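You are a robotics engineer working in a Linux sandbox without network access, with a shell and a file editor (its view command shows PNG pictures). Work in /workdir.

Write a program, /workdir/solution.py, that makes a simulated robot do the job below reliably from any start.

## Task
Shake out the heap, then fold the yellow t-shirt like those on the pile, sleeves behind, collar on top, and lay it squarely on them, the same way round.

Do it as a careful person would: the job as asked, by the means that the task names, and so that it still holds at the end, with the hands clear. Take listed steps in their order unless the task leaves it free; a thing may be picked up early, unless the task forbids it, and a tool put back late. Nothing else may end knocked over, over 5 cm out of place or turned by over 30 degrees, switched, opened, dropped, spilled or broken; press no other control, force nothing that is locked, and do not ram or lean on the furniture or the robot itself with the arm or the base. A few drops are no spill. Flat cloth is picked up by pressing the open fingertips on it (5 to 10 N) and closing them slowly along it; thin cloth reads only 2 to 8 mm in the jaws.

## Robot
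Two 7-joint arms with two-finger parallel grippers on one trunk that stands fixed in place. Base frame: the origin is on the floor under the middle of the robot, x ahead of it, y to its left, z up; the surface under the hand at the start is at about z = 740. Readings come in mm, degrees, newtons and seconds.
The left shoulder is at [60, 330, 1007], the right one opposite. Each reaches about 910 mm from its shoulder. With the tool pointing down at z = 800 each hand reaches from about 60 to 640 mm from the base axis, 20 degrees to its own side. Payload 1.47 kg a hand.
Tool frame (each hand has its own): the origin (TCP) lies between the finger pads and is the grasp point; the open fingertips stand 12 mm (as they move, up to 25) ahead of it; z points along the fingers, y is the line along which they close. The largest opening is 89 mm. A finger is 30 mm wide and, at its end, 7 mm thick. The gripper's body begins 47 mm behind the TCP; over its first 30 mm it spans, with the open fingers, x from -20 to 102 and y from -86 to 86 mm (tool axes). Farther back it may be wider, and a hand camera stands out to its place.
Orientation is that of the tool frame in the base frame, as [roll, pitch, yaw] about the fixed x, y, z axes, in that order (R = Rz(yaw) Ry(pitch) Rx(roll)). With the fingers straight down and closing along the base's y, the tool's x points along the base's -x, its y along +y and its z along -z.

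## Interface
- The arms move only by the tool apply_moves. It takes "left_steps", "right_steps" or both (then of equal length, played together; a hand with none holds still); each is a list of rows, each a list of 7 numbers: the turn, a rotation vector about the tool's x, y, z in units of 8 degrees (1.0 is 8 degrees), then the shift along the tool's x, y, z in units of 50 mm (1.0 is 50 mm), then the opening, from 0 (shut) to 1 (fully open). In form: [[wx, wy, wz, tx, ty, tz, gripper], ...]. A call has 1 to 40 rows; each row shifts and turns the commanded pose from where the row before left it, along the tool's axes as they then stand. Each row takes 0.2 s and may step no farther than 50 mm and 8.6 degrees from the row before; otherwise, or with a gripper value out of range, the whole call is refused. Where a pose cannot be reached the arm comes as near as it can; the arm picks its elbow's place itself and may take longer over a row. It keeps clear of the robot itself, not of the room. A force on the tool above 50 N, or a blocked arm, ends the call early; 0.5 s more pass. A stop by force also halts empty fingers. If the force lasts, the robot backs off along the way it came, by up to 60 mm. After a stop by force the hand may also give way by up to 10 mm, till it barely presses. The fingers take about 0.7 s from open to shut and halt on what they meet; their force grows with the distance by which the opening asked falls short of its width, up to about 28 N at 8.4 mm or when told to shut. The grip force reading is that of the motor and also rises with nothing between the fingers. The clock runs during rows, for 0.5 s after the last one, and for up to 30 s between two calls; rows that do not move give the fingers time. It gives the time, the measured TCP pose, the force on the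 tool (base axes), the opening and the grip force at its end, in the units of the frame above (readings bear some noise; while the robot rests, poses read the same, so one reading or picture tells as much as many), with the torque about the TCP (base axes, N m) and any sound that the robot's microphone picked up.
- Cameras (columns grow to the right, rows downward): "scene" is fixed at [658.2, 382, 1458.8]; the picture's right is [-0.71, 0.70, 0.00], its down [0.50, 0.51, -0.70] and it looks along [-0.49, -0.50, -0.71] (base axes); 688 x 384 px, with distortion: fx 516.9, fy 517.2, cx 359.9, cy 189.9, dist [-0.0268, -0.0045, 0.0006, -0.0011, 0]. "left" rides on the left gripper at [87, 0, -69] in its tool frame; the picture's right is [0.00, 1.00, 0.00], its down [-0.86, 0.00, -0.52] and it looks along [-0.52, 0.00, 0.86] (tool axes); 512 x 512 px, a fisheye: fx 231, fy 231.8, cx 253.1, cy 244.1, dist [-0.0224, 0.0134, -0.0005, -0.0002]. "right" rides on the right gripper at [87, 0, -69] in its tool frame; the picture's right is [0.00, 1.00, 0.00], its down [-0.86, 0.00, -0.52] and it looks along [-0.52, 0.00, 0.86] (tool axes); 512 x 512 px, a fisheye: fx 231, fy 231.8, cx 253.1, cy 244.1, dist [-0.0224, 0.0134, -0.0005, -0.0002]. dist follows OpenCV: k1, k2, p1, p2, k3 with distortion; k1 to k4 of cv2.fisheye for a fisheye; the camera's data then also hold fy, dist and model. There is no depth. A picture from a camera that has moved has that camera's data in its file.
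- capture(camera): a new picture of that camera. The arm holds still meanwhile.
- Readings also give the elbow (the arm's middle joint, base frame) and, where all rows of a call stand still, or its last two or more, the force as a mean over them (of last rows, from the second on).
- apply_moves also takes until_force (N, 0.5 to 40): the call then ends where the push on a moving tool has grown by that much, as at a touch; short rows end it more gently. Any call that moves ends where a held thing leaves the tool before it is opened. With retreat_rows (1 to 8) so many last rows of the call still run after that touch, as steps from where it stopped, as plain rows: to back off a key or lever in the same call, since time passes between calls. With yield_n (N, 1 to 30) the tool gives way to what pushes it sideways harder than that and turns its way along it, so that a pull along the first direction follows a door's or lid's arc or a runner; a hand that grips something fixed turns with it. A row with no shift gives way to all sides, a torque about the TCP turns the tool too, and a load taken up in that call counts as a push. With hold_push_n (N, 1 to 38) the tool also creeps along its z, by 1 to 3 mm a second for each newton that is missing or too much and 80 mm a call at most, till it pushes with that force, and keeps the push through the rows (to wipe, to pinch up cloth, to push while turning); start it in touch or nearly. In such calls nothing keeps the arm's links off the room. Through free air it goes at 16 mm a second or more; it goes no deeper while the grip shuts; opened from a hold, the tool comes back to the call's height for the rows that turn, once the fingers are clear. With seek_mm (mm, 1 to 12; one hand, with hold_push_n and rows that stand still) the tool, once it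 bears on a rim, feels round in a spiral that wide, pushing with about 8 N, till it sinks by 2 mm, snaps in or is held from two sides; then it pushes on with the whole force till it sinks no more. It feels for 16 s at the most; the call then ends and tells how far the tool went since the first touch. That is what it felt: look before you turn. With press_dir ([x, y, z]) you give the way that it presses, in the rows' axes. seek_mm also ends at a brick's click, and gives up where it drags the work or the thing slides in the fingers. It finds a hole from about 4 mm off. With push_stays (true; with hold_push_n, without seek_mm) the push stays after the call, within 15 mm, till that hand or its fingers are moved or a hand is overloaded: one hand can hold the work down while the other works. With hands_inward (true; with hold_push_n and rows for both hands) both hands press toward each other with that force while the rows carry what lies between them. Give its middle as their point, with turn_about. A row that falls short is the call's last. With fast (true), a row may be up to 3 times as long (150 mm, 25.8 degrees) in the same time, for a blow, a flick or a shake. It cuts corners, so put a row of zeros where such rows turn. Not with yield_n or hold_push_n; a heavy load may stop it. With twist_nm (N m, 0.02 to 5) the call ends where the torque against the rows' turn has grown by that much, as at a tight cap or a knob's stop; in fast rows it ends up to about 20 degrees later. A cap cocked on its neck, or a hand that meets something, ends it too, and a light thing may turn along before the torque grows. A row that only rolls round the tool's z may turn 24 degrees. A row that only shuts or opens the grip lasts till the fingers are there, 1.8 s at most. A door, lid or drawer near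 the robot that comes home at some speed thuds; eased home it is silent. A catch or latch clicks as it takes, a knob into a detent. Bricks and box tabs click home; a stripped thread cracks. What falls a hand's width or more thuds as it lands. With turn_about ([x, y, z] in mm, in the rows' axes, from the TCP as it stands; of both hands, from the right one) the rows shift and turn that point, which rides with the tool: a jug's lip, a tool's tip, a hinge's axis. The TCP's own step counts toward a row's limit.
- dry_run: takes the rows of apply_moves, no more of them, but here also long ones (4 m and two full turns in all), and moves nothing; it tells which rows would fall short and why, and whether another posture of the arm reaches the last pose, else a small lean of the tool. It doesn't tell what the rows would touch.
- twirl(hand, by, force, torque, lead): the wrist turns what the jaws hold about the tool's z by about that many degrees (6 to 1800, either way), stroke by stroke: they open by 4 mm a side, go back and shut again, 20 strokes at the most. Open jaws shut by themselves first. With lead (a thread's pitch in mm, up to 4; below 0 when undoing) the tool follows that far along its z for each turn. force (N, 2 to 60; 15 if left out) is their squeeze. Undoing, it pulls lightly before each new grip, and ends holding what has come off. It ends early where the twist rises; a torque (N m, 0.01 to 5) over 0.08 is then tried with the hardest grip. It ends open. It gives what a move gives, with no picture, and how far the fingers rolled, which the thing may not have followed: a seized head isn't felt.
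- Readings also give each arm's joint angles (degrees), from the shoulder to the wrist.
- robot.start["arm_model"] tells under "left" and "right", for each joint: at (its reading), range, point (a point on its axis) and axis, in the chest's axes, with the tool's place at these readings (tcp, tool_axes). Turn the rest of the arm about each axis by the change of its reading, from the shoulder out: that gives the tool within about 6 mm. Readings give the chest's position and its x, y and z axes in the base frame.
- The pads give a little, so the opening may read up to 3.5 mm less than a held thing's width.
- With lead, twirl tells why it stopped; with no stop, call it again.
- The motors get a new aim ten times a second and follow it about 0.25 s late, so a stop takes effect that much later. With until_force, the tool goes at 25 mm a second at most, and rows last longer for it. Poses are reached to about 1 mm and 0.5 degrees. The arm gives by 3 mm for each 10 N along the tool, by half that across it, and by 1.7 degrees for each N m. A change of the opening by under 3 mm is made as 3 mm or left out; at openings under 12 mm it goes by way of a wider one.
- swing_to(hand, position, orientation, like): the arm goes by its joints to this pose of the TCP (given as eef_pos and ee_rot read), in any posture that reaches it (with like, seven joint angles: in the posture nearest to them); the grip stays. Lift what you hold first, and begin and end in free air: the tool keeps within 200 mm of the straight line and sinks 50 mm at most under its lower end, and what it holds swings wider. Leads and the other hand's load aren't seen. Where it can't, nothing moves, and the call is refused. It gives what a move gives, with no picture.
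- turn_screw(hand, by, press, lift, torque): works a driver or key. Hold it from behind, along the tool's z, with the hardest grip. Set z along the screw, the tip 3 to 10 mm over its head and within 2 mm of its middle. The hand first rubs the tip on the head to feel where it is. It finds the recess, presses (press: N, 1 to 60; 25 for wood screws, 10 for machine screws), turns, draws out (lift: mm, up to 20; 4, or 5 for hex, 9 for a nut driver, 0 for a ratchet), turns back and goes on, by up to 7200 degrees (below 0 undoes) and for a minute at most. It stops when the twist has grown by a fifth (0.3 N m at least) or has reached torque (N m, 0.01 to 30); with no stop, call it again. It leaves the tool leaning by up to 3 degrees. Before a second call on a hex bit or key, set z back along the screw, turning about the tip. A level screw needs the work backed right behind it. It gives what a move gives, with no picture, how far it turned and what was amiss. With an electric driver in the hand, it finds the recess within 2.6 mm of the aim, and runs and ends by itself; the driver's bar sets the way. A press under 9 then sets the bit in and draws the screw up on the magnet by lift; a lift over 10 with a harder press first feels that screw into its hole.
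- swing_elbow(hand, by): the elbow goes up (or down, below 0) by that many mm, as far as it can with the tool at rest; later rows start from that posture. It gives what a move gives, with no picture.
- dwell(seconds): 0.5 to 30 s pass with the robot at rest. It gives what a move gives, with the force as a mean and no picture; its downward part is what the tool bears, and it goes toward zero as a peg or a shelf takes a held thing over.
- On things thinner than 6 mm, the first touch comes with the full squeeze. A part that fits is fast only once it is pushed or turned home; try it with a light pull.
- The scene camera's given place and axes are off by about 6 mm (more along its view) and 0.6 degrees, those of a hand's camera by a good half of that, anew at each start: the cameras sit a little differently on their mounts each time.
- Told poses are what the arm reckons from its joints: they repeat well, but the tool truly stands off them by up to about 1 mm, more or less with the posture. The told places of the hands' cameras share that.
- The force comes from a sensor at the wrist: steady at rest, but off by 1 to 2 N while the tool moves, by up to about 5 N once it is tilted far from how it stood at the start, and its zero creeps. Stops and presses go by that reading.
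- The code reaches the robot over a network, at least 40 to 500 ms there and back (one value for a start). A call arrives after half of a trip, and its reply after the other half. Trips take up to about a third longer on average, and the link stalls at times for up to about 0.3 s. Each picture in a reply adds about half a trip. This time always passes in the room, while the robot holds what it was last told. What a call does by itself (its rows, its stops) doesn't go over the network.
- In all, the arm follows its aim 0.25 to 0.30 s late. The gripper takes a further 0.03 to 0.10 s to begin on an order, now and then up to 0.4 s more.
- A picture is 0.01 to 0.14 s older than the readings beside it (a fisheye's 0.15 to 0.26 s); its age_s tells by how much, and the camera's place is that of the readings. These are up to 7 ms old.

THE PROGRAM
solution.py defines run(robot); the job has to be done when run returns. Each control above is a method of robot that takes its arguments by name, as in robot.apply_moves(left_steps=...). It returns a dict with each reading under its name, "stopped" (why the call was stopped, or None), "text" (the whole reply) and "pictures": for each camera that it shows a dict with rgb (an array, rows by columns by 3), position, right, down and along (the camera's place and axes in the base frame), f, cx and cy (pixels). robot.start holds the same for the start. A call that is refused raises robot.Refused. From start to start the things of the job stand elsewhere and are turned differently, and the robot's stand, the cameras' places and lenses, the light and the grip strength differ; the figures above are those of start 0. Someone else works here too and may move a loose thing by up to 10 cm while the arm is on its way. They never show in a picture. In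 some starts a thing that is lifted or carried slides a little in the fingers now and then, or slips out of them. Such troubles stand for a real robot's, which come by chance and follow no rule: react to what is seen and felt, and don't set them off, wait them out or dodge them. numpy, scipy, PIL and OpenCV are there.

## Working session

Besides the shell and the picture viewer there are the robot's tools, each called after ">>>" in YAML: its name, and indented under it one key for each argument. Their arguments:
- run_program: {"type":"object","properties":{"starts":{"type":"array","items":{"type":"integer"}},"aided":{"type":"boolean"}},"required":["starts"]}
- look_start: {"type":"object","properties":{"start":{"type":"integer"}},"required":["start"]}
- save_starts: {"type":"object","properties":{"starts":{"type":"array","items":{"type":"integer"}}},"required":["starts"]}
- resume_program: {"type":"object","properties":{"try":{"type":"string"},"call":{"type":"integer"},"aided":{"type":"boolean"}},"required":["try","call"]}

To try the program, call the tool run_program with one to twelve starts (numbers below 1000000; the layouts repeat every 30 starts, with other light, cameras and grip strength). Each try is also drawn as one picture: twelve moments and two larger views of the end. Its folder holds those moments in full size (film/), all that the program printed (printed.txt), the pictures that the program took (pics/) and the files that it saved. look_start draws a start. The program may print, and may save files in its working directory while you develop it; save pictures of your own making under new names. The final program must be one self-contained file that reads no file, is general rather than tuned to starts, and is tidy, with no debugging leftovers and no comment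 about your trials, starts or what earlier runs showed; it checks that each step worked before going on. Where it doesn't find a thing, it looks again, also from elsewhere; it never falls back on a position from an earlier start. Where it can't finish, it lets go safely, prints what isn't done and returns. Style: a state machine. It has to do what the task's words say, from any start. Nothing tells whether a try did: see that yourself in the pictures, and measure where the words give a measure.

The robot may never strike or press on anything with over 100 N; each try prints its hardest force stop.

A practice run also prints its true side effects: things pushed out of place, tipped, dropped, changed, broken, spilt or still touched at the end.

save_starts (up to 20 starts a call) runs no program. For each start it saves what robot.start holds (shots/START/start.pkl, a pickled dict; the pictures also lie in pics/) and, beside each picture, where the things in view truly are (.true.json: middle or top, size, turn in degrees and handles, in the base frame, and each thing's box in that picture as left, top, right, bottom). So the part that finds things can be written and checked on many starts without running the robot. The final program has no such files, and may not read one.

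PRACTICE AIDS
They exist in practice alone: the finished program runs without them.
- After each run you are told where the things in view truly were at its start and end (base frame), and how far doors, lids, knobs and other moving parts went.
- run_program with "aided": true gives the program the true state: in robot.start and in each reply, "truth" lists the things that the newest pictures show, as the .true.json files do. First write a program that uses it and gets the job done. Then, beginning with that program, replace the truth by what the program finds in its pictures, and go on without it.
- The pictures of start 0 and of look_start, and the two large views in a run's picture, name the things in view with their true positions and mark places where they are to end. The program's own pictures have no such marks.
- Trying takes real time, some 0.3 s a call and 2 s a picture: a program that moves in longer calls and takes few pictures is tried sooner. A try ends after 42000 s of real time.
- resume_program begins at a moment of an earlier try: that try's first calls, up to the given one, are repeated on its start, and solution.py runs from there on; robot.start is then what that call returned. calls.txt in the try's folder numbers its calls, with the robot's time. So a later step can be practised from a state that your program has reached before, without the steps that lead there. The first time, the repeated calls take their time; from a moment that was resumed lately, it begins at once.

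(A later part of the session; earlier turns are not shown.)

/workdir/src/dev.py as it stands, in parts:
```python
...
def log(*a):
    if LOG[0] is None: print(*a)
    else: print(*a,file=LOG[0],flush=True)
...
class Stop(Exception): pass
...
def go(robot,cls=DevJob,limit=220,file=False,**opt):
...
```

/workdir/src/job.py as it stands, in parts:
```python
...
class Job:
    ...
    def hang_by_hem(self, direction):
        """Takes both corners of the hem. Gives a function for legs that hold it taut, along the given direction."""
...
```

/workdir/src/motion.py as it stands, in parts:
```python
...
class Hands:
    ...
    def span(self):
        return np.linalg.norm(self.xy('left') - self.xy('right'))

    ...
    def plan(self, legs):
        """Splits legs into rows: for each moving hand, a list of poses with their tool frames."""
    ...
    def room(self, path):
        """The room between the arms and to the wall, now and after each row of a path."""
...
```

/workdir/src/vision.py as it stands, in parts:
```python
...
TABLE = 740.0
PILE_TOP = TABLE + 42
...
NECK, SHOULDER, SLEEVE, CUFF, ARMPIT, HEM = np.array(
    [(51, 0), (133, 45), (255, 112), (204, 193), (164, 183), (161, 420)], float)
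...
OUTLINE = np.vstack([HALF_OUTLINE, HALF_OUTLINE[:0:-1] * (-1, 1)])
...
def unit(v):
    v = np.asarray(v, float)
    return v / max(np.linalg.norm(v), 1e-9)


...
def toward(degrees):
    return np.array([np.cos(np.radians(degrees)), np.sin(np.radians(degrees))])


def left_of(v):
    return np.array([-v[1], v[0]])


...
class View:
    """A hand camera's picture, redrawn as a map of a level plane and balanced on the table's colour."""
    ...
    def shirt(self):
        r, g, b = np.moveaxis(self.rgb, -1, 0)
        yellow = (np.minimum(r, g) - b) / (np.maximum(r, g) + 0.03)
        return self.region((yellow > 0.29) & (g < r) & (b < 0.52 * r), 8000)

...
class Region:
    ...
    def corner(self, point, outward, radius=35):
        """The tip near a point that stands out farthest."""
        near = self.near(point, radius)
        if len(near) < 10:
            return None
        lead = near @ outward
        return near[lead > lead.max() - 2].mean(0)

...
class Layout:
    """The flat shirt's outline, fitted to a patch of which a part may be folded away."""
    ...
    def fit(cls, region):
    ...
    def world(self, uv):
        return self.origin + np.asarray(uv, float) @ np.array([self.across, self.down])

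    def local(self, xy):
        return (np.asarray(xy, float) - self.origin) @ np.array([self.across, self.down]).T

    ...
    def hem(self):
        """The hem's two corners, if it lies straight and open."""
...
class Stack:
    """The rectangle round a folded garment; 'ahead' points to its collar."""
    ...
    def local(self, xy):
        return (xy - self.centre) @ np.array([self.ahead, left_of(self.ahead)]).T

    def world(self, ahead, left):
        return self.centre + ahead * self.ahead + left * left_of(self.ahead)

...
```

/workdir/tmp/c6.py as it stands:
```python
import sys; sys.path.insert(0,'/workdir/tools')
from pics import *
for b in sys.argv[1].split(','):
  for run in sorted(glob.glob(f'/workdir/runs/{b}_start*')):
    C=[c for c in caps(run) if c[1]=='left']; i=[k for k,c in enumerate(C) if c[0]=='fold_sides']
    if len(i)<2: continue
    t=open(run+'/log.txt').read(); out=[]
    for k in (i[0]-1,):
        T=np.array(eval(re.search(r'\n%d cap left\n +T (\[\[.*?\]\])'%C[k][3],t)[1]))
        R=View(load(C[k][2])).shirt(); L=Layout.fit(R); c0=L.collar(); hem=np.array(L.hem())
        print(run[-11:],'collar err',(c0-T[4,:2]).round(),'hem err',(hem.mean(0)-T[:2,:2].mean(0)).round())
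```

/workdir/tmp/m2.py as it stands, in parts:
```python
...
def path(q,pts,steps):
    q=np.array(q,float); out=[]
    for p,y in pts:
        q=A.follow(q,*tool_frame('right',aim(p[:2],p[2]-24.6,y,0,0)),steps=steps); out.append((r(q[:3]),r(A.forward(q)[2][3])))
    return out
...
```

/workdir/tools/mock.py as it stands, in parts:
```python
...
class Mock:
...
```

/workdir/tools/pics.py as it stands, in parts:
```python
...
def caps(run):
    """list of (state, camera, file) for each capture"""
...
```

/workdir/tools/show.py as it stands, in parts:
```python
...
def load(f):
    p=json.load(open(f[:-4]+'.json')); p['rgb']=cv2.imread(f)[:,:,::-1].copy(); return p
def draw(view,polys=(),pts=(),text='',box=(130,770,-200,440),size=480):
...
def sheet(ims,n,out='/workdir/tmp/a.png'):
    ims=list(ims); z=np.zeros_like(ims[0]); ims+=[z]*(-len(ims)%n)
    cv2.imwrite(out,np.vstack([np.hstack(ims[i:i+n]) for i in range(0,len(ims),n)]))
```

```bash
cd /workdir; cat tools/ov.py; python tools/ov.py 018 "(60,69,73,62,64,70)" 6 0 v; grep -n "camera" runs/018_start*/log.txt | cut -c1-120; python tmp/c6.py 018
```

```text
import sys; sys.path.insert(0,'/workdir/tools')
from pics import *
b=sys.argv[1]; ns=eval(sys.argv[2]); N=int(sys.argv[3]) if len(sys.argv)>3 else 8; first=int(sys.argv[4]) if len(sys.argv)>4 else 1
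ims=[]; S=2000//N
for n in ns:
    C=[c for c in caps(f'/workdir/runs/{b}_start{n}') if c[1]=='left'][first:]
    row=[cv2.resize(tile(c,S,box=(150,730,-180,400)),(S,S)) for c in C[:N]]
    row+= [np.zeros((S,S,3),'u1')]*(N-len(row)); ims+=row
sheet(ims,N,'/workdir/tmp/%s.png'%(sys.argv[5] if len(sys.argv)>5 else 'a'))
runs/018_start62/log.txt:70:   camera {'left': [5.0, 0.1], 'right': [-1.2, 4.9]}
runs/018_start64/log.txt:73:   camera {'left': [1.2, 7.3], 'right': [0.4, 2.3]}
runs/018_start70/log.txt:71:   camera {'left': [-2.7, 0.1], 'right': [1.0, 1.6]}
runs/018_start77/log.txt:70:   camera {'left': [0.8, -4.4], 'right': [-5.0, 6.8]}
runs/018_start81/log.txt:69:   camera {'left': [1.2, 3.6], 'right': [-1.9, 5.1]}
runs/018_start83/log.txt:99:   camera {'left': [1.9, -2.5], 'right': [-4.3, -4.7]}
runs/018_start84/log.txt:57:   camera {'left': [1.5, 1.6], 'right': [2.4, 3.8]}
runs/018_start86/log.txt:73:   camera {'left': [-0.4, 2.7], 'right': [-7.5, 1.1]}
runs/018_start87/log.txt:58:   camera {'left': [0.2, 5.8], 'right': [-0.9, 2.9]}
018_start62 collar err [15.  0.] hem err [ 0. -3.]
018_start64 collar err [10.  6.] hem err [8. 3.]
018_start70 collar err [7. 2.] hem err [ 3. -4.]
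018_start77 collar err [ 5. -4.] hem err [-2. -5.]
018_start81 collar err [13.  3.] hem err [-0. -2.]
018_start83 collar err [15.  1.] hem err [  6. -10.]
018_start84 collar err [7. 3.] hem err [2. 2.]
018_start86 collar err [6. 4.] hem err [-3.  3.]
018_start87 collar err [11.  6.] hem err [4. 4.]
```

View /workdir/tmp/v.png

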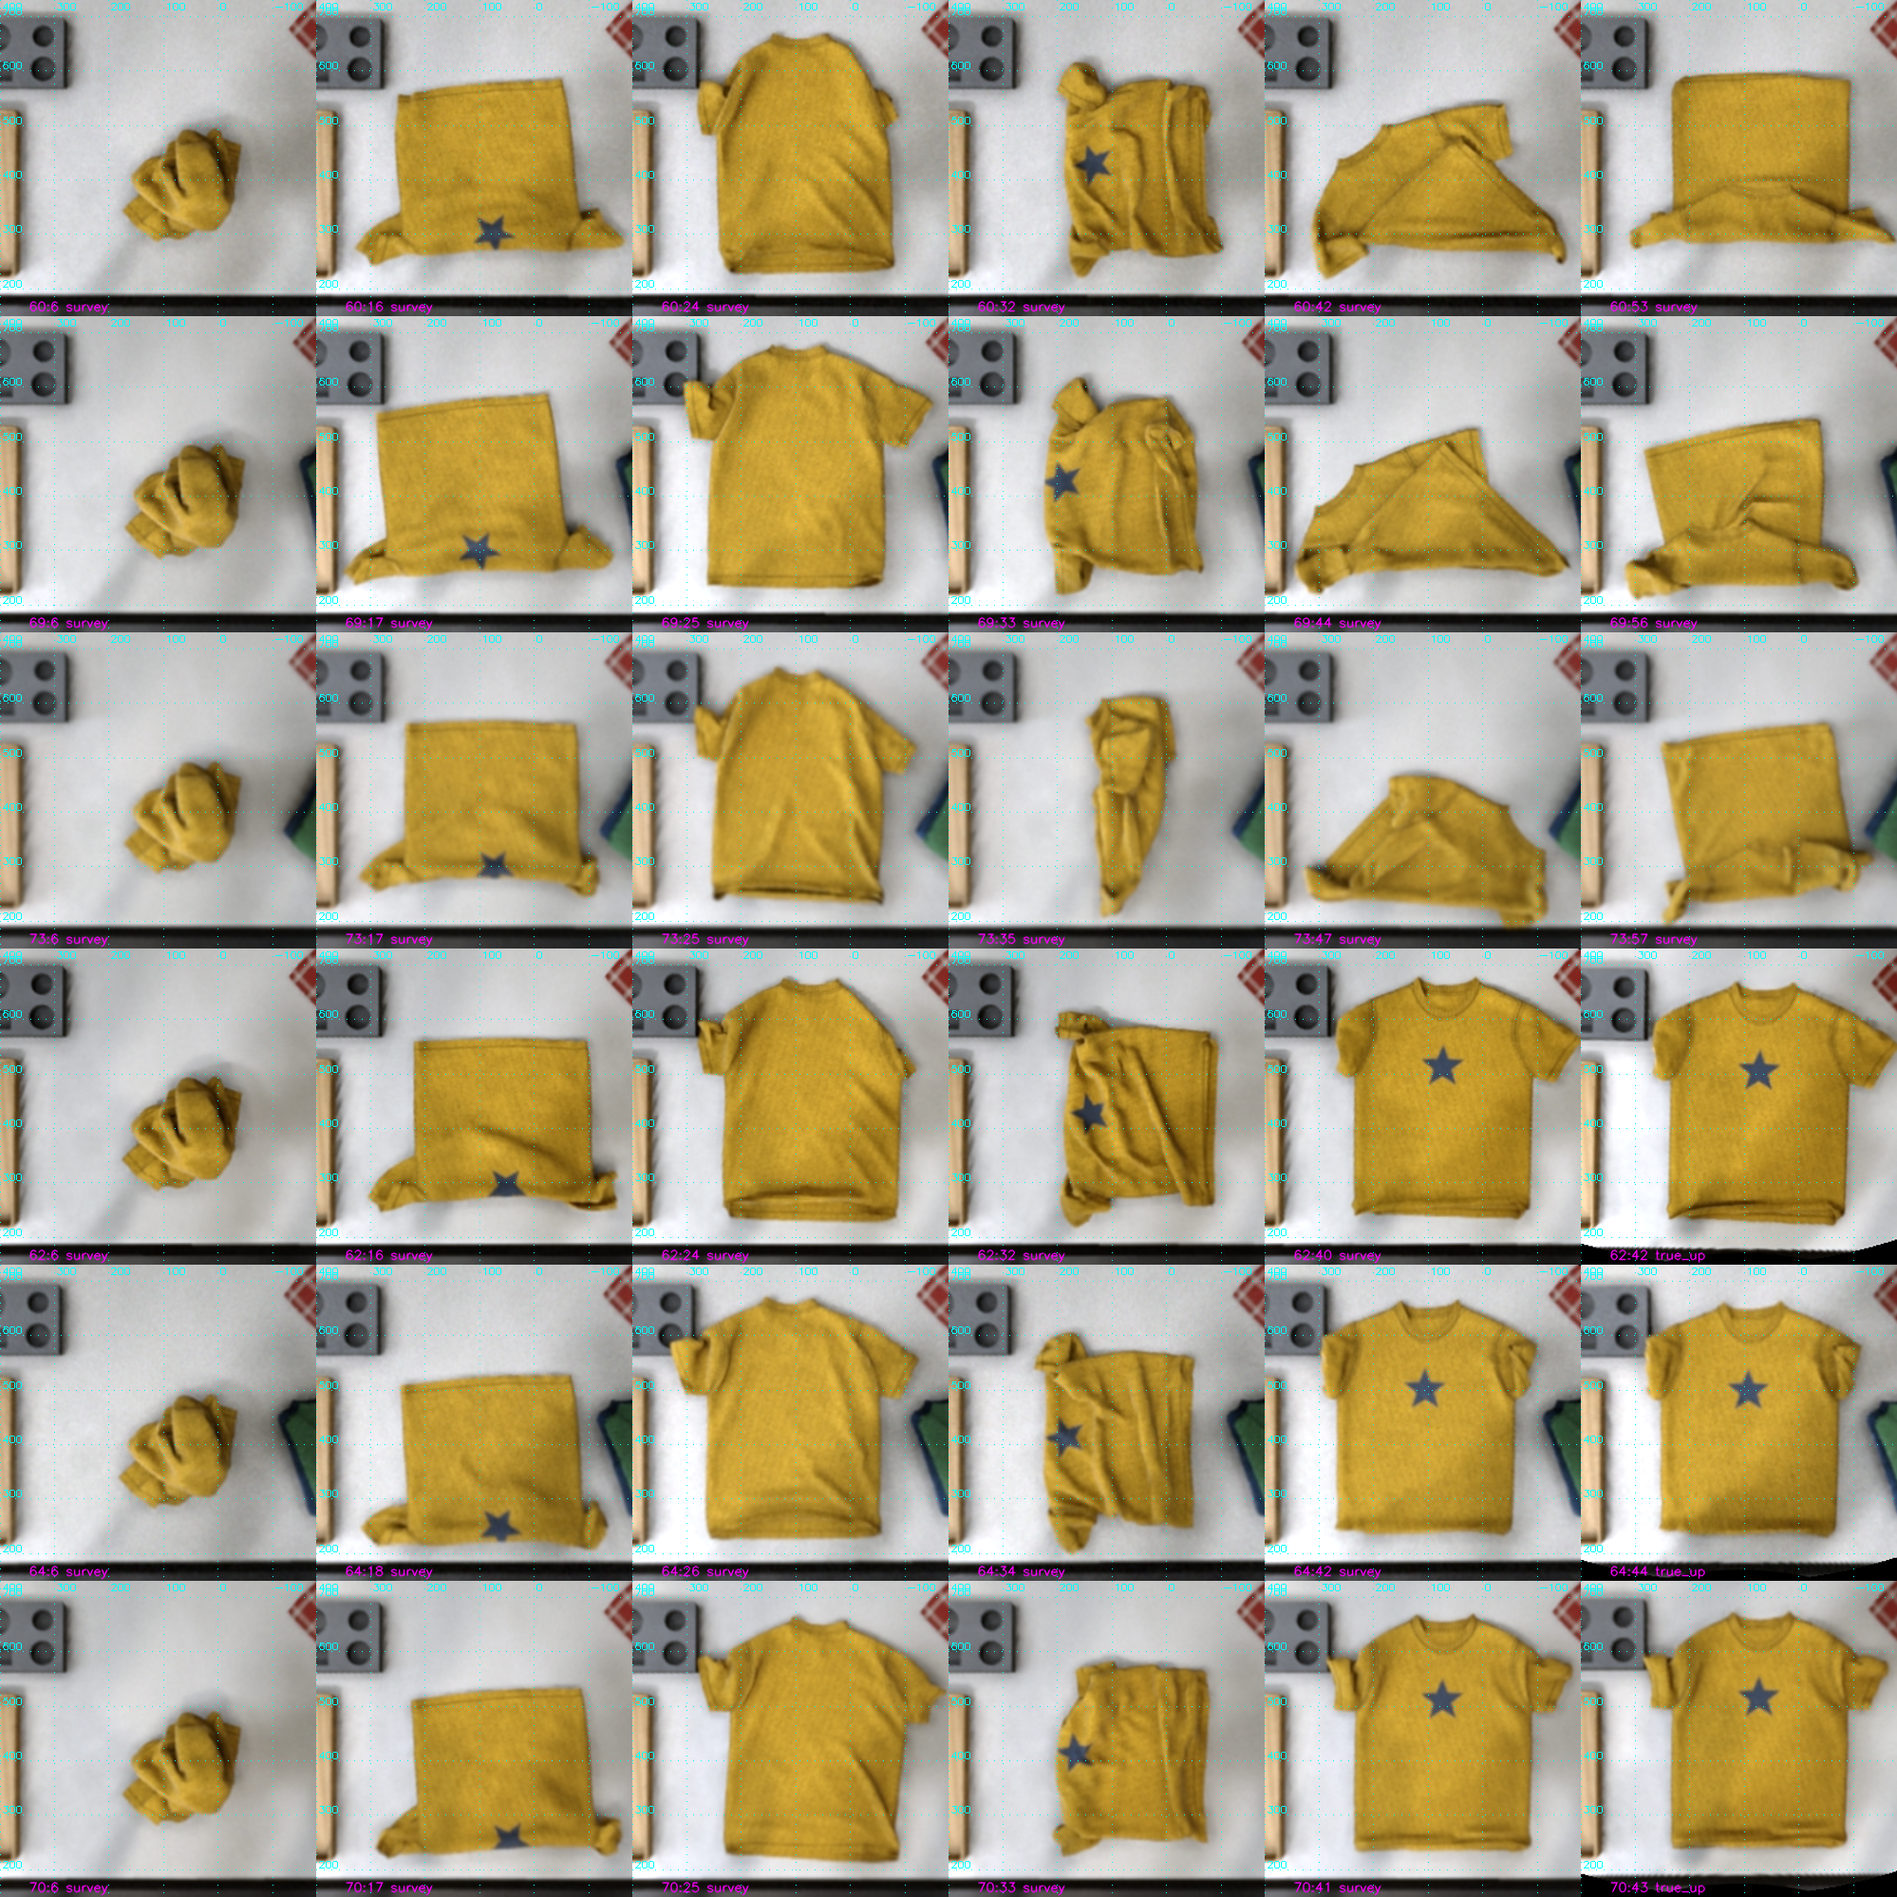

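```bash
cd /workdir; for n in 73 60 69; do echo "--- $n"; grep -v "^     T" runs/018_start$n/log.txt | awk '/== turn_round/{c++} c==1' | head -16 | cut -c1-220; done; grep -A1 "cap left" runs/018_start60/log.txt | sed -n '10,12p'; grep -A1 "cap left" runs/018_start69/log.txt | sed -n '10,12p'; grep -h MARGIN runs/018_*/log.txt; for n in 62 64 70 77 81 86; do grep -v "^     T" runs/018_start$n/log.txt | awk '/== turn_round/{c++} c==1' | sed -n '4,5p' | cut -c1-220; done
```

```text
--- 73
== turn_round
26 ap7 t=71.4 l[268,229,773] F[0,0,0] g31.6|r[250,-37,769] F[0,0,0] g32.0 e[104,-281,1297] j[19,3,37] m[105,90]  
27 ap8 t=73.9 l[282,228,767] F[-2,-1,6] g6.0|r[264,-35,767] F[-2,0,8] g3.6 e[115,-280,1295] j[18,5,36] m[111,134]  
28 ap13 t=77.4 l[568,98,1251] F[0,0,0] g3.6|r[308,101,1252] F[0,0,0] g3.6 e[149,-247,1279] j[23,17,54] m[24,86]  
   MARGIN [-11, 129] rows [3, 14] of 14 first [24, 169]
MISHAP the arms have no room for a move
== recover
29 ap2 t=79.5 l[567,98,1252] F[0,0,-1] g3.6|r[308,102,1251] F[0,0,0] g31.6 e[148,-248,1279] j[22,16,54] m[24,168]  
30 ap3 t=80.9 l[567,248,1250] F[0,0,0] g3.6|r[308,102,1251] F[0,0,0] g31.6 e[148,-248,1279] j[22,16,54] m[24,167]  
== draw_out
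31 ap11 t=84.0 l[515,102,1274] F[0,0,-1] g3.6|r[420,-299,1122] F[0,0,0] g31.6 e[1,-309,1298] j[-10,-22,11] m[109,106]  
32 ap26 t=90.1 l[240,98,790] F[0,0,0] g3.6|r[421,-299,1122] F[0,0,0] g31.6 e[1,-309,1298] j[-10,-22,11] m[287,106]  
33 ap2 t=91.5 l[240,98,804] F[0,0,0] g19.6|r[421,-299,1136] F[0,0,0] g19.6 e[4,-310,1299] j[-10,-21,11] m[362,106]  
== survey
34 ap5 t=93.5 l[390,110,1160] F[0,0,0] g32.0|r[421,-198,1124] F[0,0,0] g31.6 e[15,-307,1300] j[-6,-19,20] m[194,105]  
35 cap left
--- 60
== turn_round
25 ap7 t=70.8 l[249,205,773] F[0,0,0] g31.6|r[250,-58,768] F[0,0,1] g32.4 e[90,-287,1300] j[26,0,29] m[97,75]  
26 ap8 t=73.3 l[263,206,768] F[-1,0,5] g3.2|r[265,-56,767] F[-2,0,7] g2.7 e[100,-284,1298] j[25,2,28] m[107,127]  
27 ap13 t=76.8 l[564,100,1253] F[0,-1,0] g2.7|r[309,99,1251] F[0,0,0] g2.7 e[144,-245,1280] j[27,15,47] m[29,68]  
28 ap14 t=81.0 l[542,-56,777] F[0,0,0] g2.7|r[276,-55,775] F[0,0,1] g2.7 e[100,-287,1299] j[14,2,38] m[6,127]  
29 ap4 t=82.8 l[542,-81,790] F[0,0,0] g19.7|r[277,-79,790] F[0,0,0] g20.0 e[65,-297,1303] j[14,-6,36] m[104,117]  
== survey
30 ap5 t=85.5 l[389,109,1156] F[0,0,0] g31.6|r[421,-202,1122] F[0,0,0] g31.6 e[19,-320,1302] j[3,-18,14] m[57,84]  
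31 sw0 t=87.7 l[390,110,1160] F[0,0,0] g31.6|r[421,-201,1122] F[0,0,0] g31.6 e[19,-320,1302] j[3,-18,14]   
32 cap left
   fit 360 area 840 [402, 351, 183] front True hem None [[0, 0, 6, 7], [0, 1, 7, 6]]
== shake_out
33 ap8 t=91.4 l[590,162,770] F[0,1,2] g48.9|r[286,-77,766] F[-1,-1,3] g49.7 e[107,-292,1298] j[-1,2,49] m[183,95]  
34 ap8 t=94.1 l[572,153,770] F[1,1,7] g4.3|r[301,-60,768] F[-2,-3,13] g3.2 e[130,-292,1294] j[0,7,46] m[198,123]  
35 ap8 t=96.7 l[482,246,1157] F[0,0,0] g4.1|r[483,-100,1155] F[0,0,0] g3.2 e[127,-304,1296] j[-1,4,31] m[191,112]  
36 ap1 t=97.7 l[482,252,1157] F[0,0,0] g4.1|r[482,-104,1154] F[0,0,0] g3.2 e[123,-304,1297] j[-1,4,31] m[224,111]  
--- 69
== turn_round
26 ap7 t=72.1 l[258,237,773] F[0,0,0] g31.4|r[250,-36,767] F[0,1,2] g31.8 e[106,-280,1297] j[20,4,36] m[115,89]  
27 ap8 t=74.5 l[272,238,768] F[-2,0,8] g4.8|r[264,-36,767] F[-1,0,6] g3.0 e[115,-279,1295] j[19,5,35] m[121,133]  
28 ap13 t=78.1 l[572,98,1251] F[0,0,0] g2.2|r[303,103,1252] F[0,0,0] g3.0 e[150,-245,1278] j[23,17,54] m[27,84]  
   MARGIN [-5, 129] rows [4, 14] of 14 first [27, 170]
29 ap14 t=82.2 l[549,-34,775] F[0,0,1] g2.2|r[273,-26,776] F[0,0,0] g3.0 e[124,-285,1294] j[5,6,49] m[-5,129]  
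30 ap4 t=84.4 l[548,-58,789] F[0,0,0] g19.6|r[273,-50,790] F[-1,0,0] g20.0 e[80,-288,1301] j[3,-2,51] m[110,127]  
== survey
31 ap5 t=87.1 l[391,111,1155] F[0,0,0] g31.4|r[423,-200,1122] F[0,0,0] g31.4 e[17,-307,1301] j[-6,-18,20] m[57,104]  
32 sw0 t=89.2 l[390,110,1160] F[0,1,0] g31.4|r[423,-200,1122] F[0,0,0] g31.4 e[17,-307,1301] j[-6,-18,20]   
33 cap left
   fit 407 area 836 [400, 368, 183] front False hem None [[0, 0, 7, 10], [0, 0, 7, 7]]
== shake_out
34 ap8 t=92.7 l[584,169,769] F[1,0,2] g48.8|r[283,-44,766] F[0,0,3] g49.2 e[150,-304,1290] j[-13,11,62] m[177,108]  
35 ap8 t=95.3 l[567,158,770] F[1,1,8] g5.2|r[300,-28,768] F[-2,-2,12] g3.7 e[171,-302,1282] j[-8,15,56] m[176,112]  
36 ap8 t=98.7 l[481,263,1154] F[0,0,0] g4.8|r[479,-65,1156] F[0,0,0] g3.7 e[149,-306,1290] j[-10,10,48] m[166,107]  
32 cap left
     T [[274, -100, 753], [543, -65, 764], [568, 187, 748], [228, 158, 748], [441, 89, 742]] 0.57 780.0 C [[217, 163, 742], [274, -100, 753], [567, -63, 748], [602, 179, 750]]
--
33 cap left
     T [[264, -46, 761], [500, 19, 773], [566, 200, 748], [219, 195, 742], [434, 120, 744]] 0.56 786.0 C [[220, 206, 744], [269, -55, 756], [571, 8, 753], [589, 196, 749]]
--
   MARGIN [-4, 129] rows [3, 14] of 14 first [30, 167]
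   MARGIN [-5, 129] rows [4, 14] of 14 first [27, 170]
   MARGIN [-5, 128] rows [3, 14] of 14 first [28, 168]
   MARGIN [-11, 129] rows [3, 14] of 14 first [24, 169]
   MARGIN [-7, 131] rows [4, 14] of 14 first [27, 167]
   MARGIN [-1, 135] rows [3, 6] of 8 first [3, 199]
   MARGIN [-1, 132] rows [3, 14] of 14 first [32, 169]
   MARGIN [-1, 129] rows [4, 14] of 14 first [30, 168]
27 ap13 t=65.5 l[564,103,1252] F[0,-1,-1] g3.0|r[309,98,1250] F[0,0,0] g3.0 e[143,-247,1280] j[26,15,47] m[29,67]  
28 ap14 t=69.3 l[542,-54,777] F[0,0,1] g3.0|r[279,-56,776] F[0,0,0] g3.0 e[100,-288,1299] j[14,1,38] m[6,126]  
29 ap13 t=71.3 l[569,101,1251] F[0,0,0] g2.3|r[304,100,1251] F[0,0,0] g3.3 e[147,-248,1280] j[23,16,53] m[30,82]  
   MARGIN [-4, 129] rows [3, 14] of 14 first [30, 167]
28 ap13 t=68.0 l[572,98,1251] F[0,0,0] g2.1|r[305,101,1251] F[0,0,0] g2.4 e[150,-245,1278] j[23,17,54] m[29,71]  
29 ap14 t=72.2 l[546,-57,774] F[0,0,0] g2.1|r[273,-54,776] F[0,0,0] g2.4 e[100,-288,1299] j[3,1,49] m[8,127]  
27 ap13 t=71.2 l[568,102,1251] F[0,0,0] g2.5|r[307,96,1252] F[0,0,-1] g2.9 e[139,-250,1283] j[26,14,46] m[30,62]  
28 ap14 t=75.6 l[544,-54,776] F[-1,0,0] g2.5|r[275,-56,775] F[0,0,0] g2.9 e[98,-288,1299] j[14,1,37] m[8,126]  
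27 ap13 t=68.5 l[570,101,1251] F[-1,0,0] g4.8|r[304,97,1252] F[0,0,0] g3.6 e[137,-252,1284] j[25,13,47] m[30,66]  
28 ap14 t=72.8 l[545,-56,776] F[0,0,0] g4.8|r[274,-55,776] F[0,0,0] g3.6 e[97,-288,1299] j[14,1,38] m[8,126]  
29 ap13 t=71.2 l[575,102,1250] F[0,0,0] g5.6|r[300,100,1251] F[0,0,0] g3.7 e[144,-250,1281] j[22,15,54] m[30,79]  
   MARGIN [-1, 129] rows [4, 14] of 14 first [30, 168]
```

```bash
cd /workdir; cat > tmp/t1.py <<'E'
import sys; sys.path.insert(0,'/workdir/tools')
from pics import *
ims=[]
for run in sorted(glob.glob('/workdir/runs/018_start*')):
    t=open(run+'/log.txt').read(); C=[c for c in caps(run) if c[1]=='left']
    for m in re.finditer(r'== turn_round\n(.*?)\n(\d+) cap left\n +T (\[\[.*?\]\])',t,re.S):
        if 'MISHAP' in m[1]: continue
        c=[c for c in C if c[3]==int(m[2])][0]; v=View(load(c[2])); R=v.shirt(); L=Layout.fit(R); T=np.array(eval(m[3]))
        rel=re.findall(r'l\[(.*?)\].*r\[(.*?)\]',m[1])
        h=L.hem(); print(run[-2:],m[2],round(L.score),L.pose.round(),None if h is None else np.round(h).tolist(),T[:2].tolist(),rel[-3] if len(rel)>2 else '')
        ims.append(np.ascontiguousarray(draw(v,[(L.world(OUTLINE),(255,0,0))],[(p[:2],(0,255,0)) for p in T]+[(p,(0,0,255)) for p in h or []],text=run[-2:]+':'+m[2],box=(170,670,-150,350),size=400)))
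sheet(ims,4,'/workdir/tmp/v.png')
E
python tmp/t1.py
```

```text
60 32 360 [402. 351. 183.] None [[274, -100, 753], [543, -65, 764]] ('542,-81,790', '277,-79,790')
60 68 514 [426. 341. 179.] [[262.0, -72.0], [569.0, -68.0]] [[260, -79, 742], [549, -63, 760]] ('544,-54,776', '277,-57,776')
62 32 578 [430. 333. 178.] [[264.0, -81.0], [567.0, -82.0]] [[261, -81, 751], [557, -73, 760]] ('540,-78,790', '279,-81,790')
64 34 506 [404. 376. 180.] [[253.0, -44.0], [557.0, -44.0]] [[248, -52, 750], [554, -53, 752]] ('545,-55,789', '273,-54,790')
69 33 407 [400. 368. 183.] None [[264, -46, 761], [500, 19, 773]] ('548,-58,789', '273,-50,790')
69 72 527 [424. 363. 180.] [[267.0, -56.0], [567.0, -62.0]] [[266, -49, 760], [559, -59, 752]] ('545,-56,789', '273,-54,791')
70 33 548 [418. 350. 178.] [[256.0, -69.0], [561.0, -68.0]] [[254, -73, 749], [560, -70, 750]] ('547,-82,788', '273,-78,790')
73 73 504 [442. 366. 178.] [[264.0, -38.0], [557.0, -53.0]] [[258, -37, 761], [552, -42, 777]] ('545,-57,790', '274,-52,790')
77 31 492 [397. 334. 184.] [[271.0, -91.0], [562.0, -73.0]] [[277, -83, 761], [562, -65, 760]] ('544,-54,776', '275,-56,775')
81 31 530 [408. 332. 179.] [[254.0, -83.0], [553.0, -82.0]] [[253, -89, 756], [552, -71, 765]] ('545,-56,776', '274,-55,776')
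83 50 530 [370. 367. 187.] [[266.0, -70.0], [568.0, -33.0]] [[260, -70, 747], [552, -37, 752]] ('544,-50,790', '276,-59,790')
86 34 628 [429. 352. 177.] [[244.0, -50.0], [553.0, -80.0]] [[247, -55, 742], [558, -86, 749]] ('551,-59,790', '270,-56,789')
```

View /workdir/tmp/v.png

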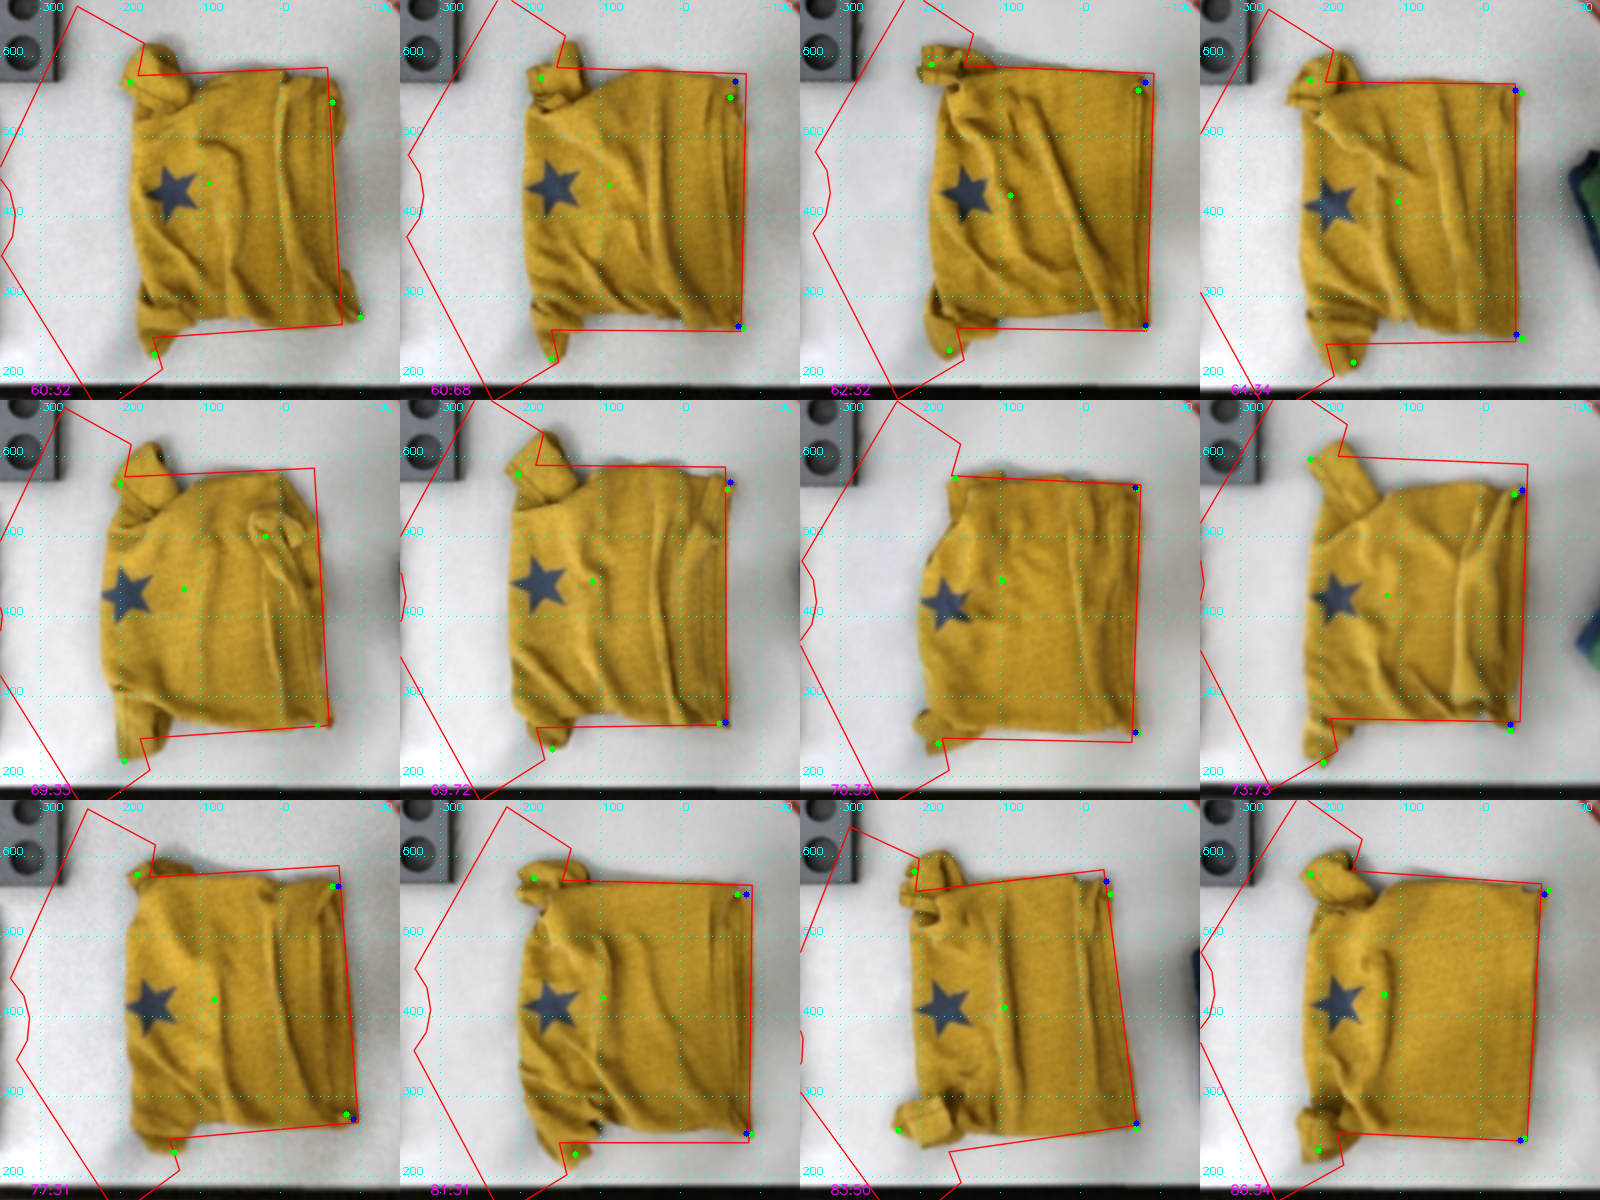

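```bash
cd /workdir; cat > tmp/v8.py <<'E'
"""flat / strip / final top / final scene sheet, with truth in the pile's frame"""
import sys; sys.path.insert(0,'/workdir/tools')
from pics import *
b=sys.argv[1]; ims=[]; S=int(sys.argv[3]) if len(sys.argv)>3 else 250
for n in eval(sys.argv[2]):
    run=f'/workdir/runs/{b}_start{n}'; C=caps(run); t=open(run+'/log.txt').read()
    i=[k for k,c in enumerate(C) if c[0]=='stack']; ins=[c for c in C if c[0]=='inspect' and c[1]=='right']
    if not ins: continue
    E=eval(re.findall(r'camera (\{.*\})',t)[0])
    def L(c): p=load(c[2]); return dict(p,position=np.array(p['position'])-np.r_[E[c[1]],0])
    sh=View(L(C[i[1]]),TABLE+6); R=sh.shirt(); K=Stack(R,np.array([1,0])); e=K.local(R.edge); top=e[:,0].max()
    W=[round(np.ptp(e[np.abs(top-e[:,0]-v)<6][:,1])+2) for v in (50,130,230,380)]
    Ts=np.array(eval(re.search(r'\n%d cap right\n +T (\[\[.*?\]\])'%C[i[1]][3],t)[1]))
    row=[np.ascontiguousarray(draw(sh,[],[(p[:2],(0,255,0)) for p in Ts],text=str(n),box=(200,700,-150,350),size=S))]
    v=View(L(ins[0]),PILE_TOP+25); y=v.shirt().centre
    T=json.loads(re.findall(r'TRUTH (.*)',t)[0]); g=[x for x in T if 'green' in x['name']]; Y=[x for x in T if 'yellow' in x['name']][0]
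    a=toward(g[0]['yaw']+90); A=np.array([a,left_of(a)]); c=np.array(g[0]['centre'][:2]); P=[(c+np.array([(1,1),(1,-1),(-1,-1),(-1,1)])*(114.5,94.5)@A,(255,0,0))]
    pts=[(p[:2],(0,0,255)) for p in Y['corners']+[Y['neck']]]+[(p[:2],(0,255,0)) for p in Y['own_corners']]
    loc=lambda p:np.round((np.array(p[:2])-c)@A.T).astype(int).tolist()
    m=re.findall(r'carry.*pile \[(.*?)\] (\S+)',t)[0]
    print(n,'strip',W,'neck',round(K.local(Ts[4,:2])[1]),'| corners',*sorted([loc(p) for p in Y['corners']],key=lambda p:(p[0]>0,p[1])),'neck',loc(Y['neck']),'mid',loc(Y['centre']),'top',Y['top_z'],'pile err',loc(eval(m[0])+(0,)),round(float(m[1])-g[0]['yaw']-90,1),g[0]['yaw']+90)
    row.append(np.ascontiguousarray(draw(v,P,pts,text=str(n),box=(int(y[0])-160,int(y[0])+160,int(y[1])-160,int(y[1])+160),size=S)))
    sc=[k for k in C if k[0]=='inspect' and k[1]=='scene']
    if sc:
        p=load(sc[0][2]); d=np.r_[c,800]-p['position']; u=p['cx']+p['f']*(d@p['right'])/(d@p['along']); w=p['cy']+p['f']*(d@p['down'])/(d@p['along'])
        im=cv2.copyMakeBorder(p['rgb'][:,:,::-1].copy(),200,200,200,200,0)[int(w)+110:int(w)+290,int(u)+110:int(u)+290]; row.append(cv2.convertScaleAbs(cv2.resize(im,(S,S),interpolation=cv2.INTER_CUBIC),alpha=1.3))
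    ims+=[cv2.resize(k,(S,S)) for k in row]+[np.zeros((S,S,3),'u1')]*(3-len(row))
sheet(ims,6,'/workdir/tmp/v.png')
E
python tmp/v8.py 018 "(62,64,70,77,81,86,84,87)" 320; grep -h -A0 "crease\|lies" runs/018_start{62,64,70,77,81,86,84,87}/log.txt | grep -v "T \[\|TRUTH" | paste - - - - | cut -c1-230
```

```text
62 strip [188, 192, 188, 194] neck 7 | corners [-108, -101] [-116, 78] [91, -108] [89, 93] neck [95, -1] mid [-19, -5] top 817.0 pile err [4, -1] 1.0 6.0
64 strip [192, 190, 192, 194] neck 6 | corners [-114, -98] [-119, 87] [99, -89] [86, 98] neck [96, 9] mid [-21, 2] top 823.0 pile err [2, -3] 1.2 19.0
70 strip [184, 178, 180, 186] neck -1 | corners [-108, -96] [-109, 80] [86, -118] [94, 96] neck [112, -8] mid [-10, -8] top 818.0 pile err [4, -2] 0.7 -2.0
77 strip [186, 178, 182, 186] neck 10 | corners [-112, -82] [-111, 81] [100, -99] [93, 98] neck [105, 0] mid [-14, -1] top 817.0 pile err [5, -5] 1.0 21.0
81 strip [186, 188, 186, 190] neck -8 | corners [-103, -99] [-107, 87] [97, -102] [93, 84] neck [106, -15] mid [-20, -4] top 823.0 pile err [3, 0] 1.8 21.0
86 strip [176, 176, 180, 186] neck -7 | corners [-108, -94] [-110, 89] [114, -89] [101, 96] neck [116, 2] mid [-13, 0] top 818.0 pile err [2, 2] 0.5 -22.0
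84 strip [182, 186, 181, 180] neck -5 | corners [-107, -95] [-109, 84] [107, -93] [84, 109] neck [110, 5] mid [-11, -7] top 821.0 pile err [2, -2] 2.4 -18.0
87 strip [172, 170, 176, 180] neck -4 | corners [-102, -91] [-112, 79] [114, -87] [100, 99] neck [114, 0] mid [-10, -2] top 814.0 pile err [3, 1] 1.6 -11.0
   crease [[652, 155], [245, 177]]	--	   lies   [[651, 172], [240, 184]] off [17, 7]	   crease [[645, -7], [234, -4]]
--	   lies   [[656, -19], [239, -15]] off [12, 10]	--	--
   crease [[642, 181], [247, 201]]	--	   lies   [[640, 192], [238, 211]] off [11, 9]	   crease [[634, 11], [232, 20]]
--	   lies   [[642, 3], [239, 9]] off [8, 11]	--	--
   crease [[647, 158], [245, 167]]	--	   lies   [[648, 167], [241, 175]] off [9, 8]	   crease [[648, -9], [240, -11]]
--	   lies   [[655, -23], [241, -17]] off [13, 6]	--	--
   crease [[654, 153], [249, 167]]	--	   lies   [[657, 159], [249, 172]] off [5, 5]	   crease [[654, -21], [246, -17]]
--	   lies   [[658, -27], [245, -24]] off [7, 6]	--	--
   crease [[650, 164], [241, 174]]	--	   lies   [[649, 176], [241, 177]] off [12, 3]	   crease [[648, -4], [241, -13]]
--	   lies   [[661, -8], [248, -10]] off [4, -3]	--	--
   crease [[635, 177], [235, 185]]	--	   lies   [[636, 191], [227, 201]] off [15, 16]	   crease [[636, 14], [227, 14]]
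--	   lies   [[640, 7], [231, 9]] off [7, 5]	--	--
   crease [[654, 142], [255, 164]]	--	   lies   [[653, 157], [245, 175]] off [15, 10]	   crease [[646, -20], [238, -12]]
--	   lies   [[656, -34], [244, -12]] off [14, -1]	--	--
   crease [[648, 166], [247, 183]]	--	   lies   [[649, 177], [244, 189]] off [11, 5]	   crease [[645, 4], [240, 5]]
--	   lies   [[653, -3], [248, -2]] off [7, 7]	--	
```

View /workdir/tmp/v.png

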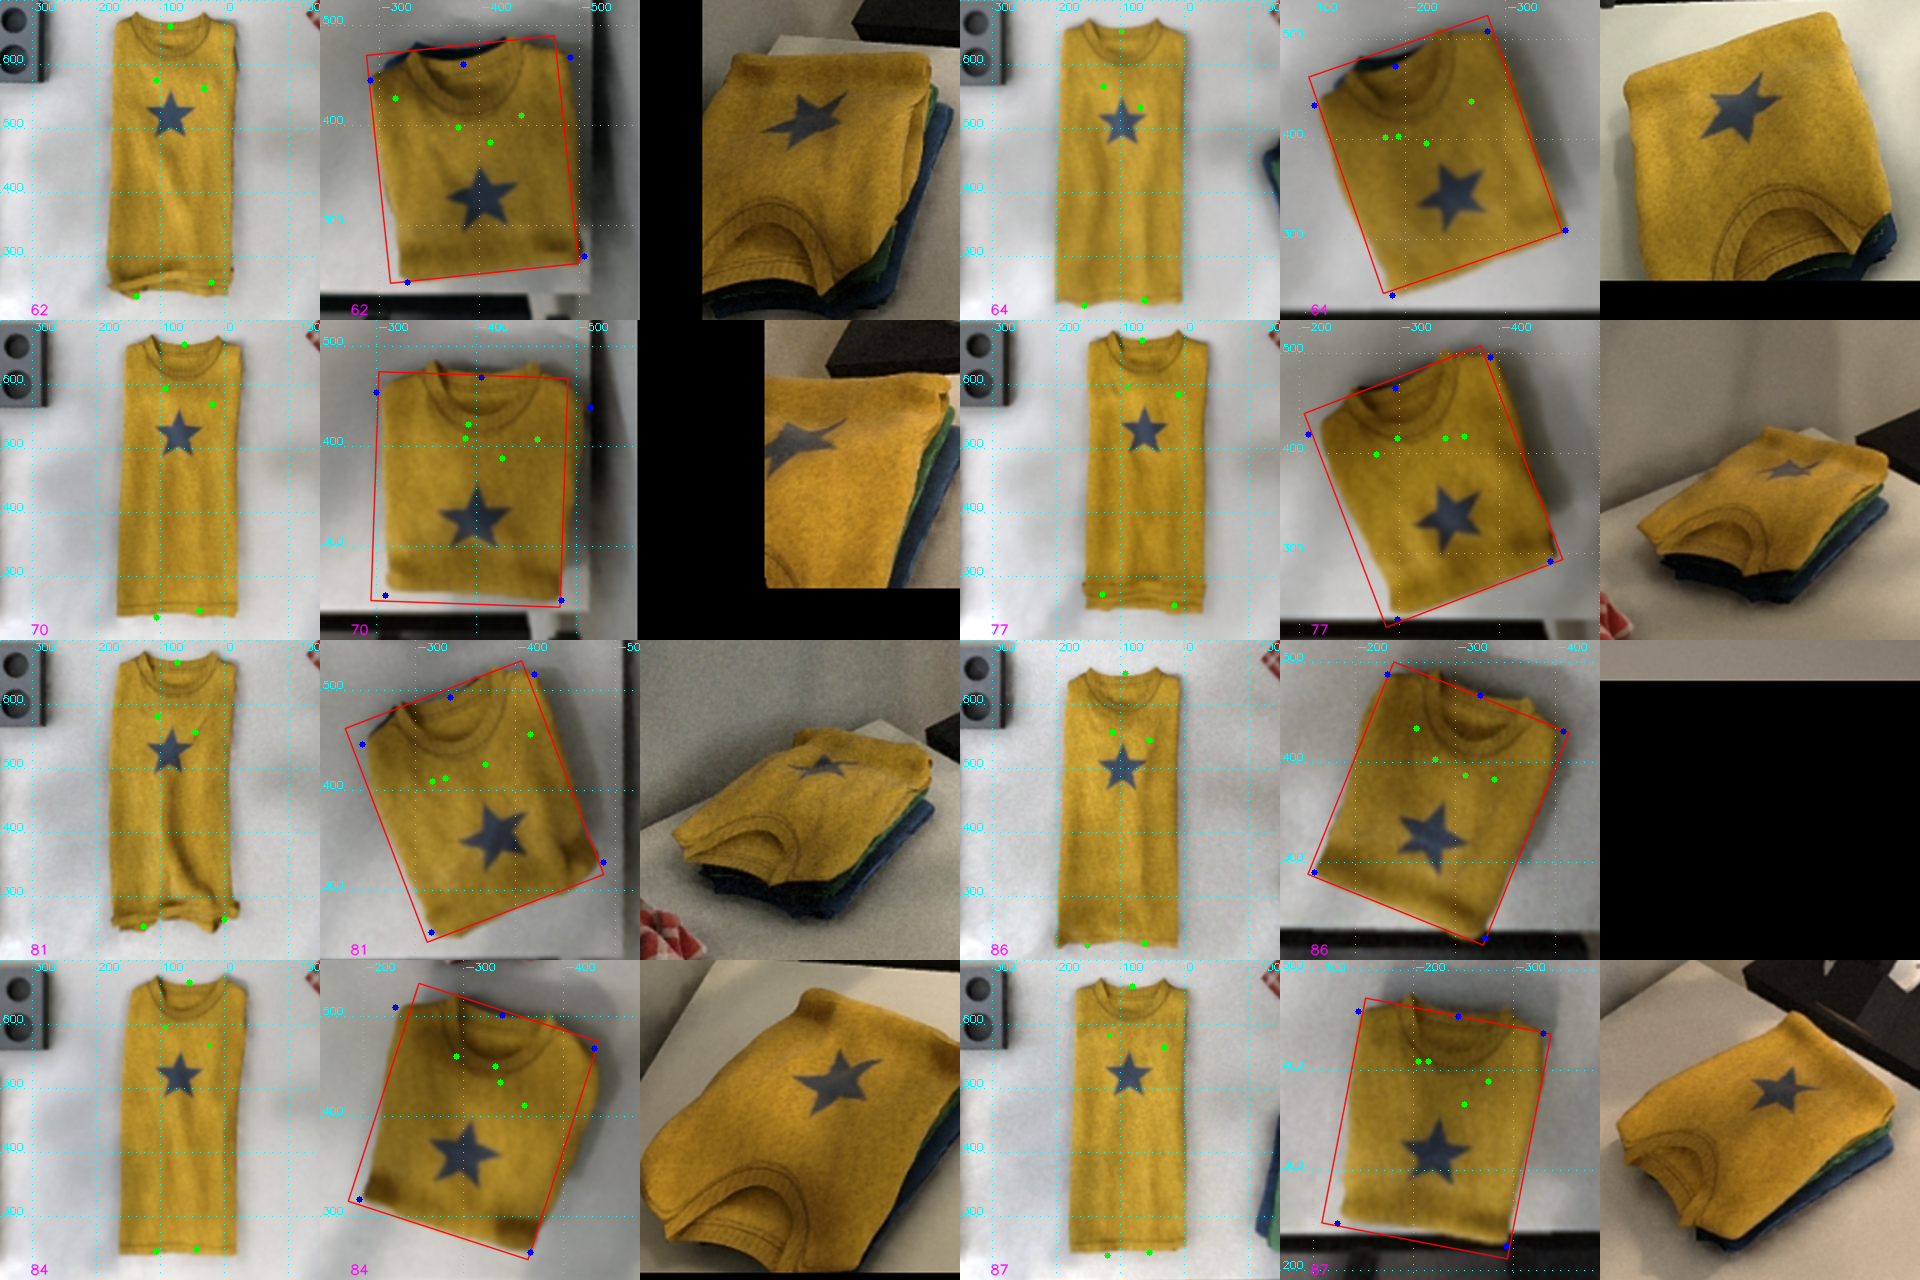

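```bash
cd /workdir; cat > tmp/m8.py <<'E'
import sys,io,contextlib,re; sys.path.insert(0,'tools'); sys.path.insert(0,'.')
from mock import *
class J(DevJob):
    def turn_round(s):
        job.TAUT=-25
        held=s.hang_by_hem(0); h=s.hands; out=[]
        print('yaws',h.yaw('left'),h.yaw('right'),h.span(),file=sys.stderr)
        for x in (410,430,450):
            for lift in (430,350,280,200,120):
                out.append((x,lift,[int(h.room(h.plan([held((x,90),lift,250),held((x,y),lift,250)]))[-1,0]) for y in (60,100,130,160,190)]))
        for o in out: print(o,file=sys.stderr)
        raise Stop()
with contextlib.redirect_stdout(io.StringIO()) as f: go(Mock(13,True),J,snap=0)
E
python tmp/m8.py; cat > tmp/t2.py <<'E'
import sys; sys.path.insert(0,'/workdir/tools')
from pics import *
import pickle
out=[]
for b in ('014','015','016','017','018'):
  for run in sorted(glob.glob(f'/workdir/runs/{b}_start*')):
    try: t=open(run+'/log.txt').read()
    except: continue
    for c in caps(run):
        if c[1]!='left' or c[0]!='survey': continue
        m=re.search(r'\n%d cap left\n +T (\[\[.*?\]\])'%c[3],t)
        if not m: continue
        T=np.array(eval(m[1])); R=View(load(c[2])).shirt()
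        if not R: continue
        L=Layout.fit(R); cs=[R.corner(L.world(HEM*(s,1)),s*L.across+L.down,70) for s in (1,-1)]
        if any(k is None for k in cs): out.append((run[-11:],c[3],None)); continue
        d=left_of(unit(cs[0]-cs[1])); lines=[np.linspace(*cs,20),*(np.linspace(k,k-100*d,8) for k in cs)]
        err=min(np.linalg.norm(np.array(cs)-T[:2,:2],axis=1).max(),np.linalg.norm(np.array(cs)[::-1]-T[:2,:2],axis=1).max())
        out.append((run[-11:],c[3],round(np.linalg.norm(cs[0]-cs[1])),[(round(R.distance(l).min()),round(R.distance(l).max())) for l in lines],round(err),L.hem() is not None,round(L.score)))
pickle.dump(out,open('/workdir/tmp/hems.pkl','wb'))
print(len(out),sum(o[2] is None for o in out))
for o in out:
    if o[2] and ((not o[5] and (o[4]<90 or 240<o[2]<370 and max(max(-a,b) for a,b in o[3])<40)) or (o[5] and o[4]>35)): print(o)
print('accepted',sum(bool(o[2] and o[5]) for o in out))
E
python tmp/t2.py
```

```text
231 70
('014_start53', 22, 315, [(-7, -1), (-3, 0), (-1, 3)], 46, True, 656)
('017_start67', 63, 243, [(-9, -1), (-23, -1), (-16, -1)], 203, False, 428)
('017_start79', 57, 316, [(-6, -1), (-2, 0), (-2, 1)], 43, True, 658)
('018_start60', 32, 295, [(-9, 17), (-7, -1), (-26, -1)], 25, False, 360)
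('018_start69', 33, 311, [(-29, 0), (-1, 10), (-17, -1)], 76, False, 407)
('018_start73', 47, 261, [(-17, 9), (-60, -1), (-15, 28)], 45, False, 341)
accepted 157yaws 180.000000461811 -179.99999994978498 260.5053285118422
(410, 430, [38, 20, 7, 3, 5])
(410, 350, [33, 16, 2, -11, -25])
(410, 280, [36, 20, 8, -3, -15])
(410, 200, [47, 35, 25, 16, 7])
(410, 120, [59, 51, 45, 39, 34])
(430, 430, [32, 17, 3, 3, 6])
(430, 350, [29, 12, 0, -14, -27])
(430, 280, [31, 16, 4, -7, -18])
(430, 200, [42, 30, 21, 12, 3])
(430, 120, [55, 47, 42, 36, 31])
(450, 430, [27, 15, 4, 4, 7])
(450, 350, [26, 9, -3, -16, -30])
(450, 280, [27, 12, 0, -11, -22])
(450, 200, [37, 25, 16, 7, 0])
(450, 120, [51, 43, 38, 32, 26])
```

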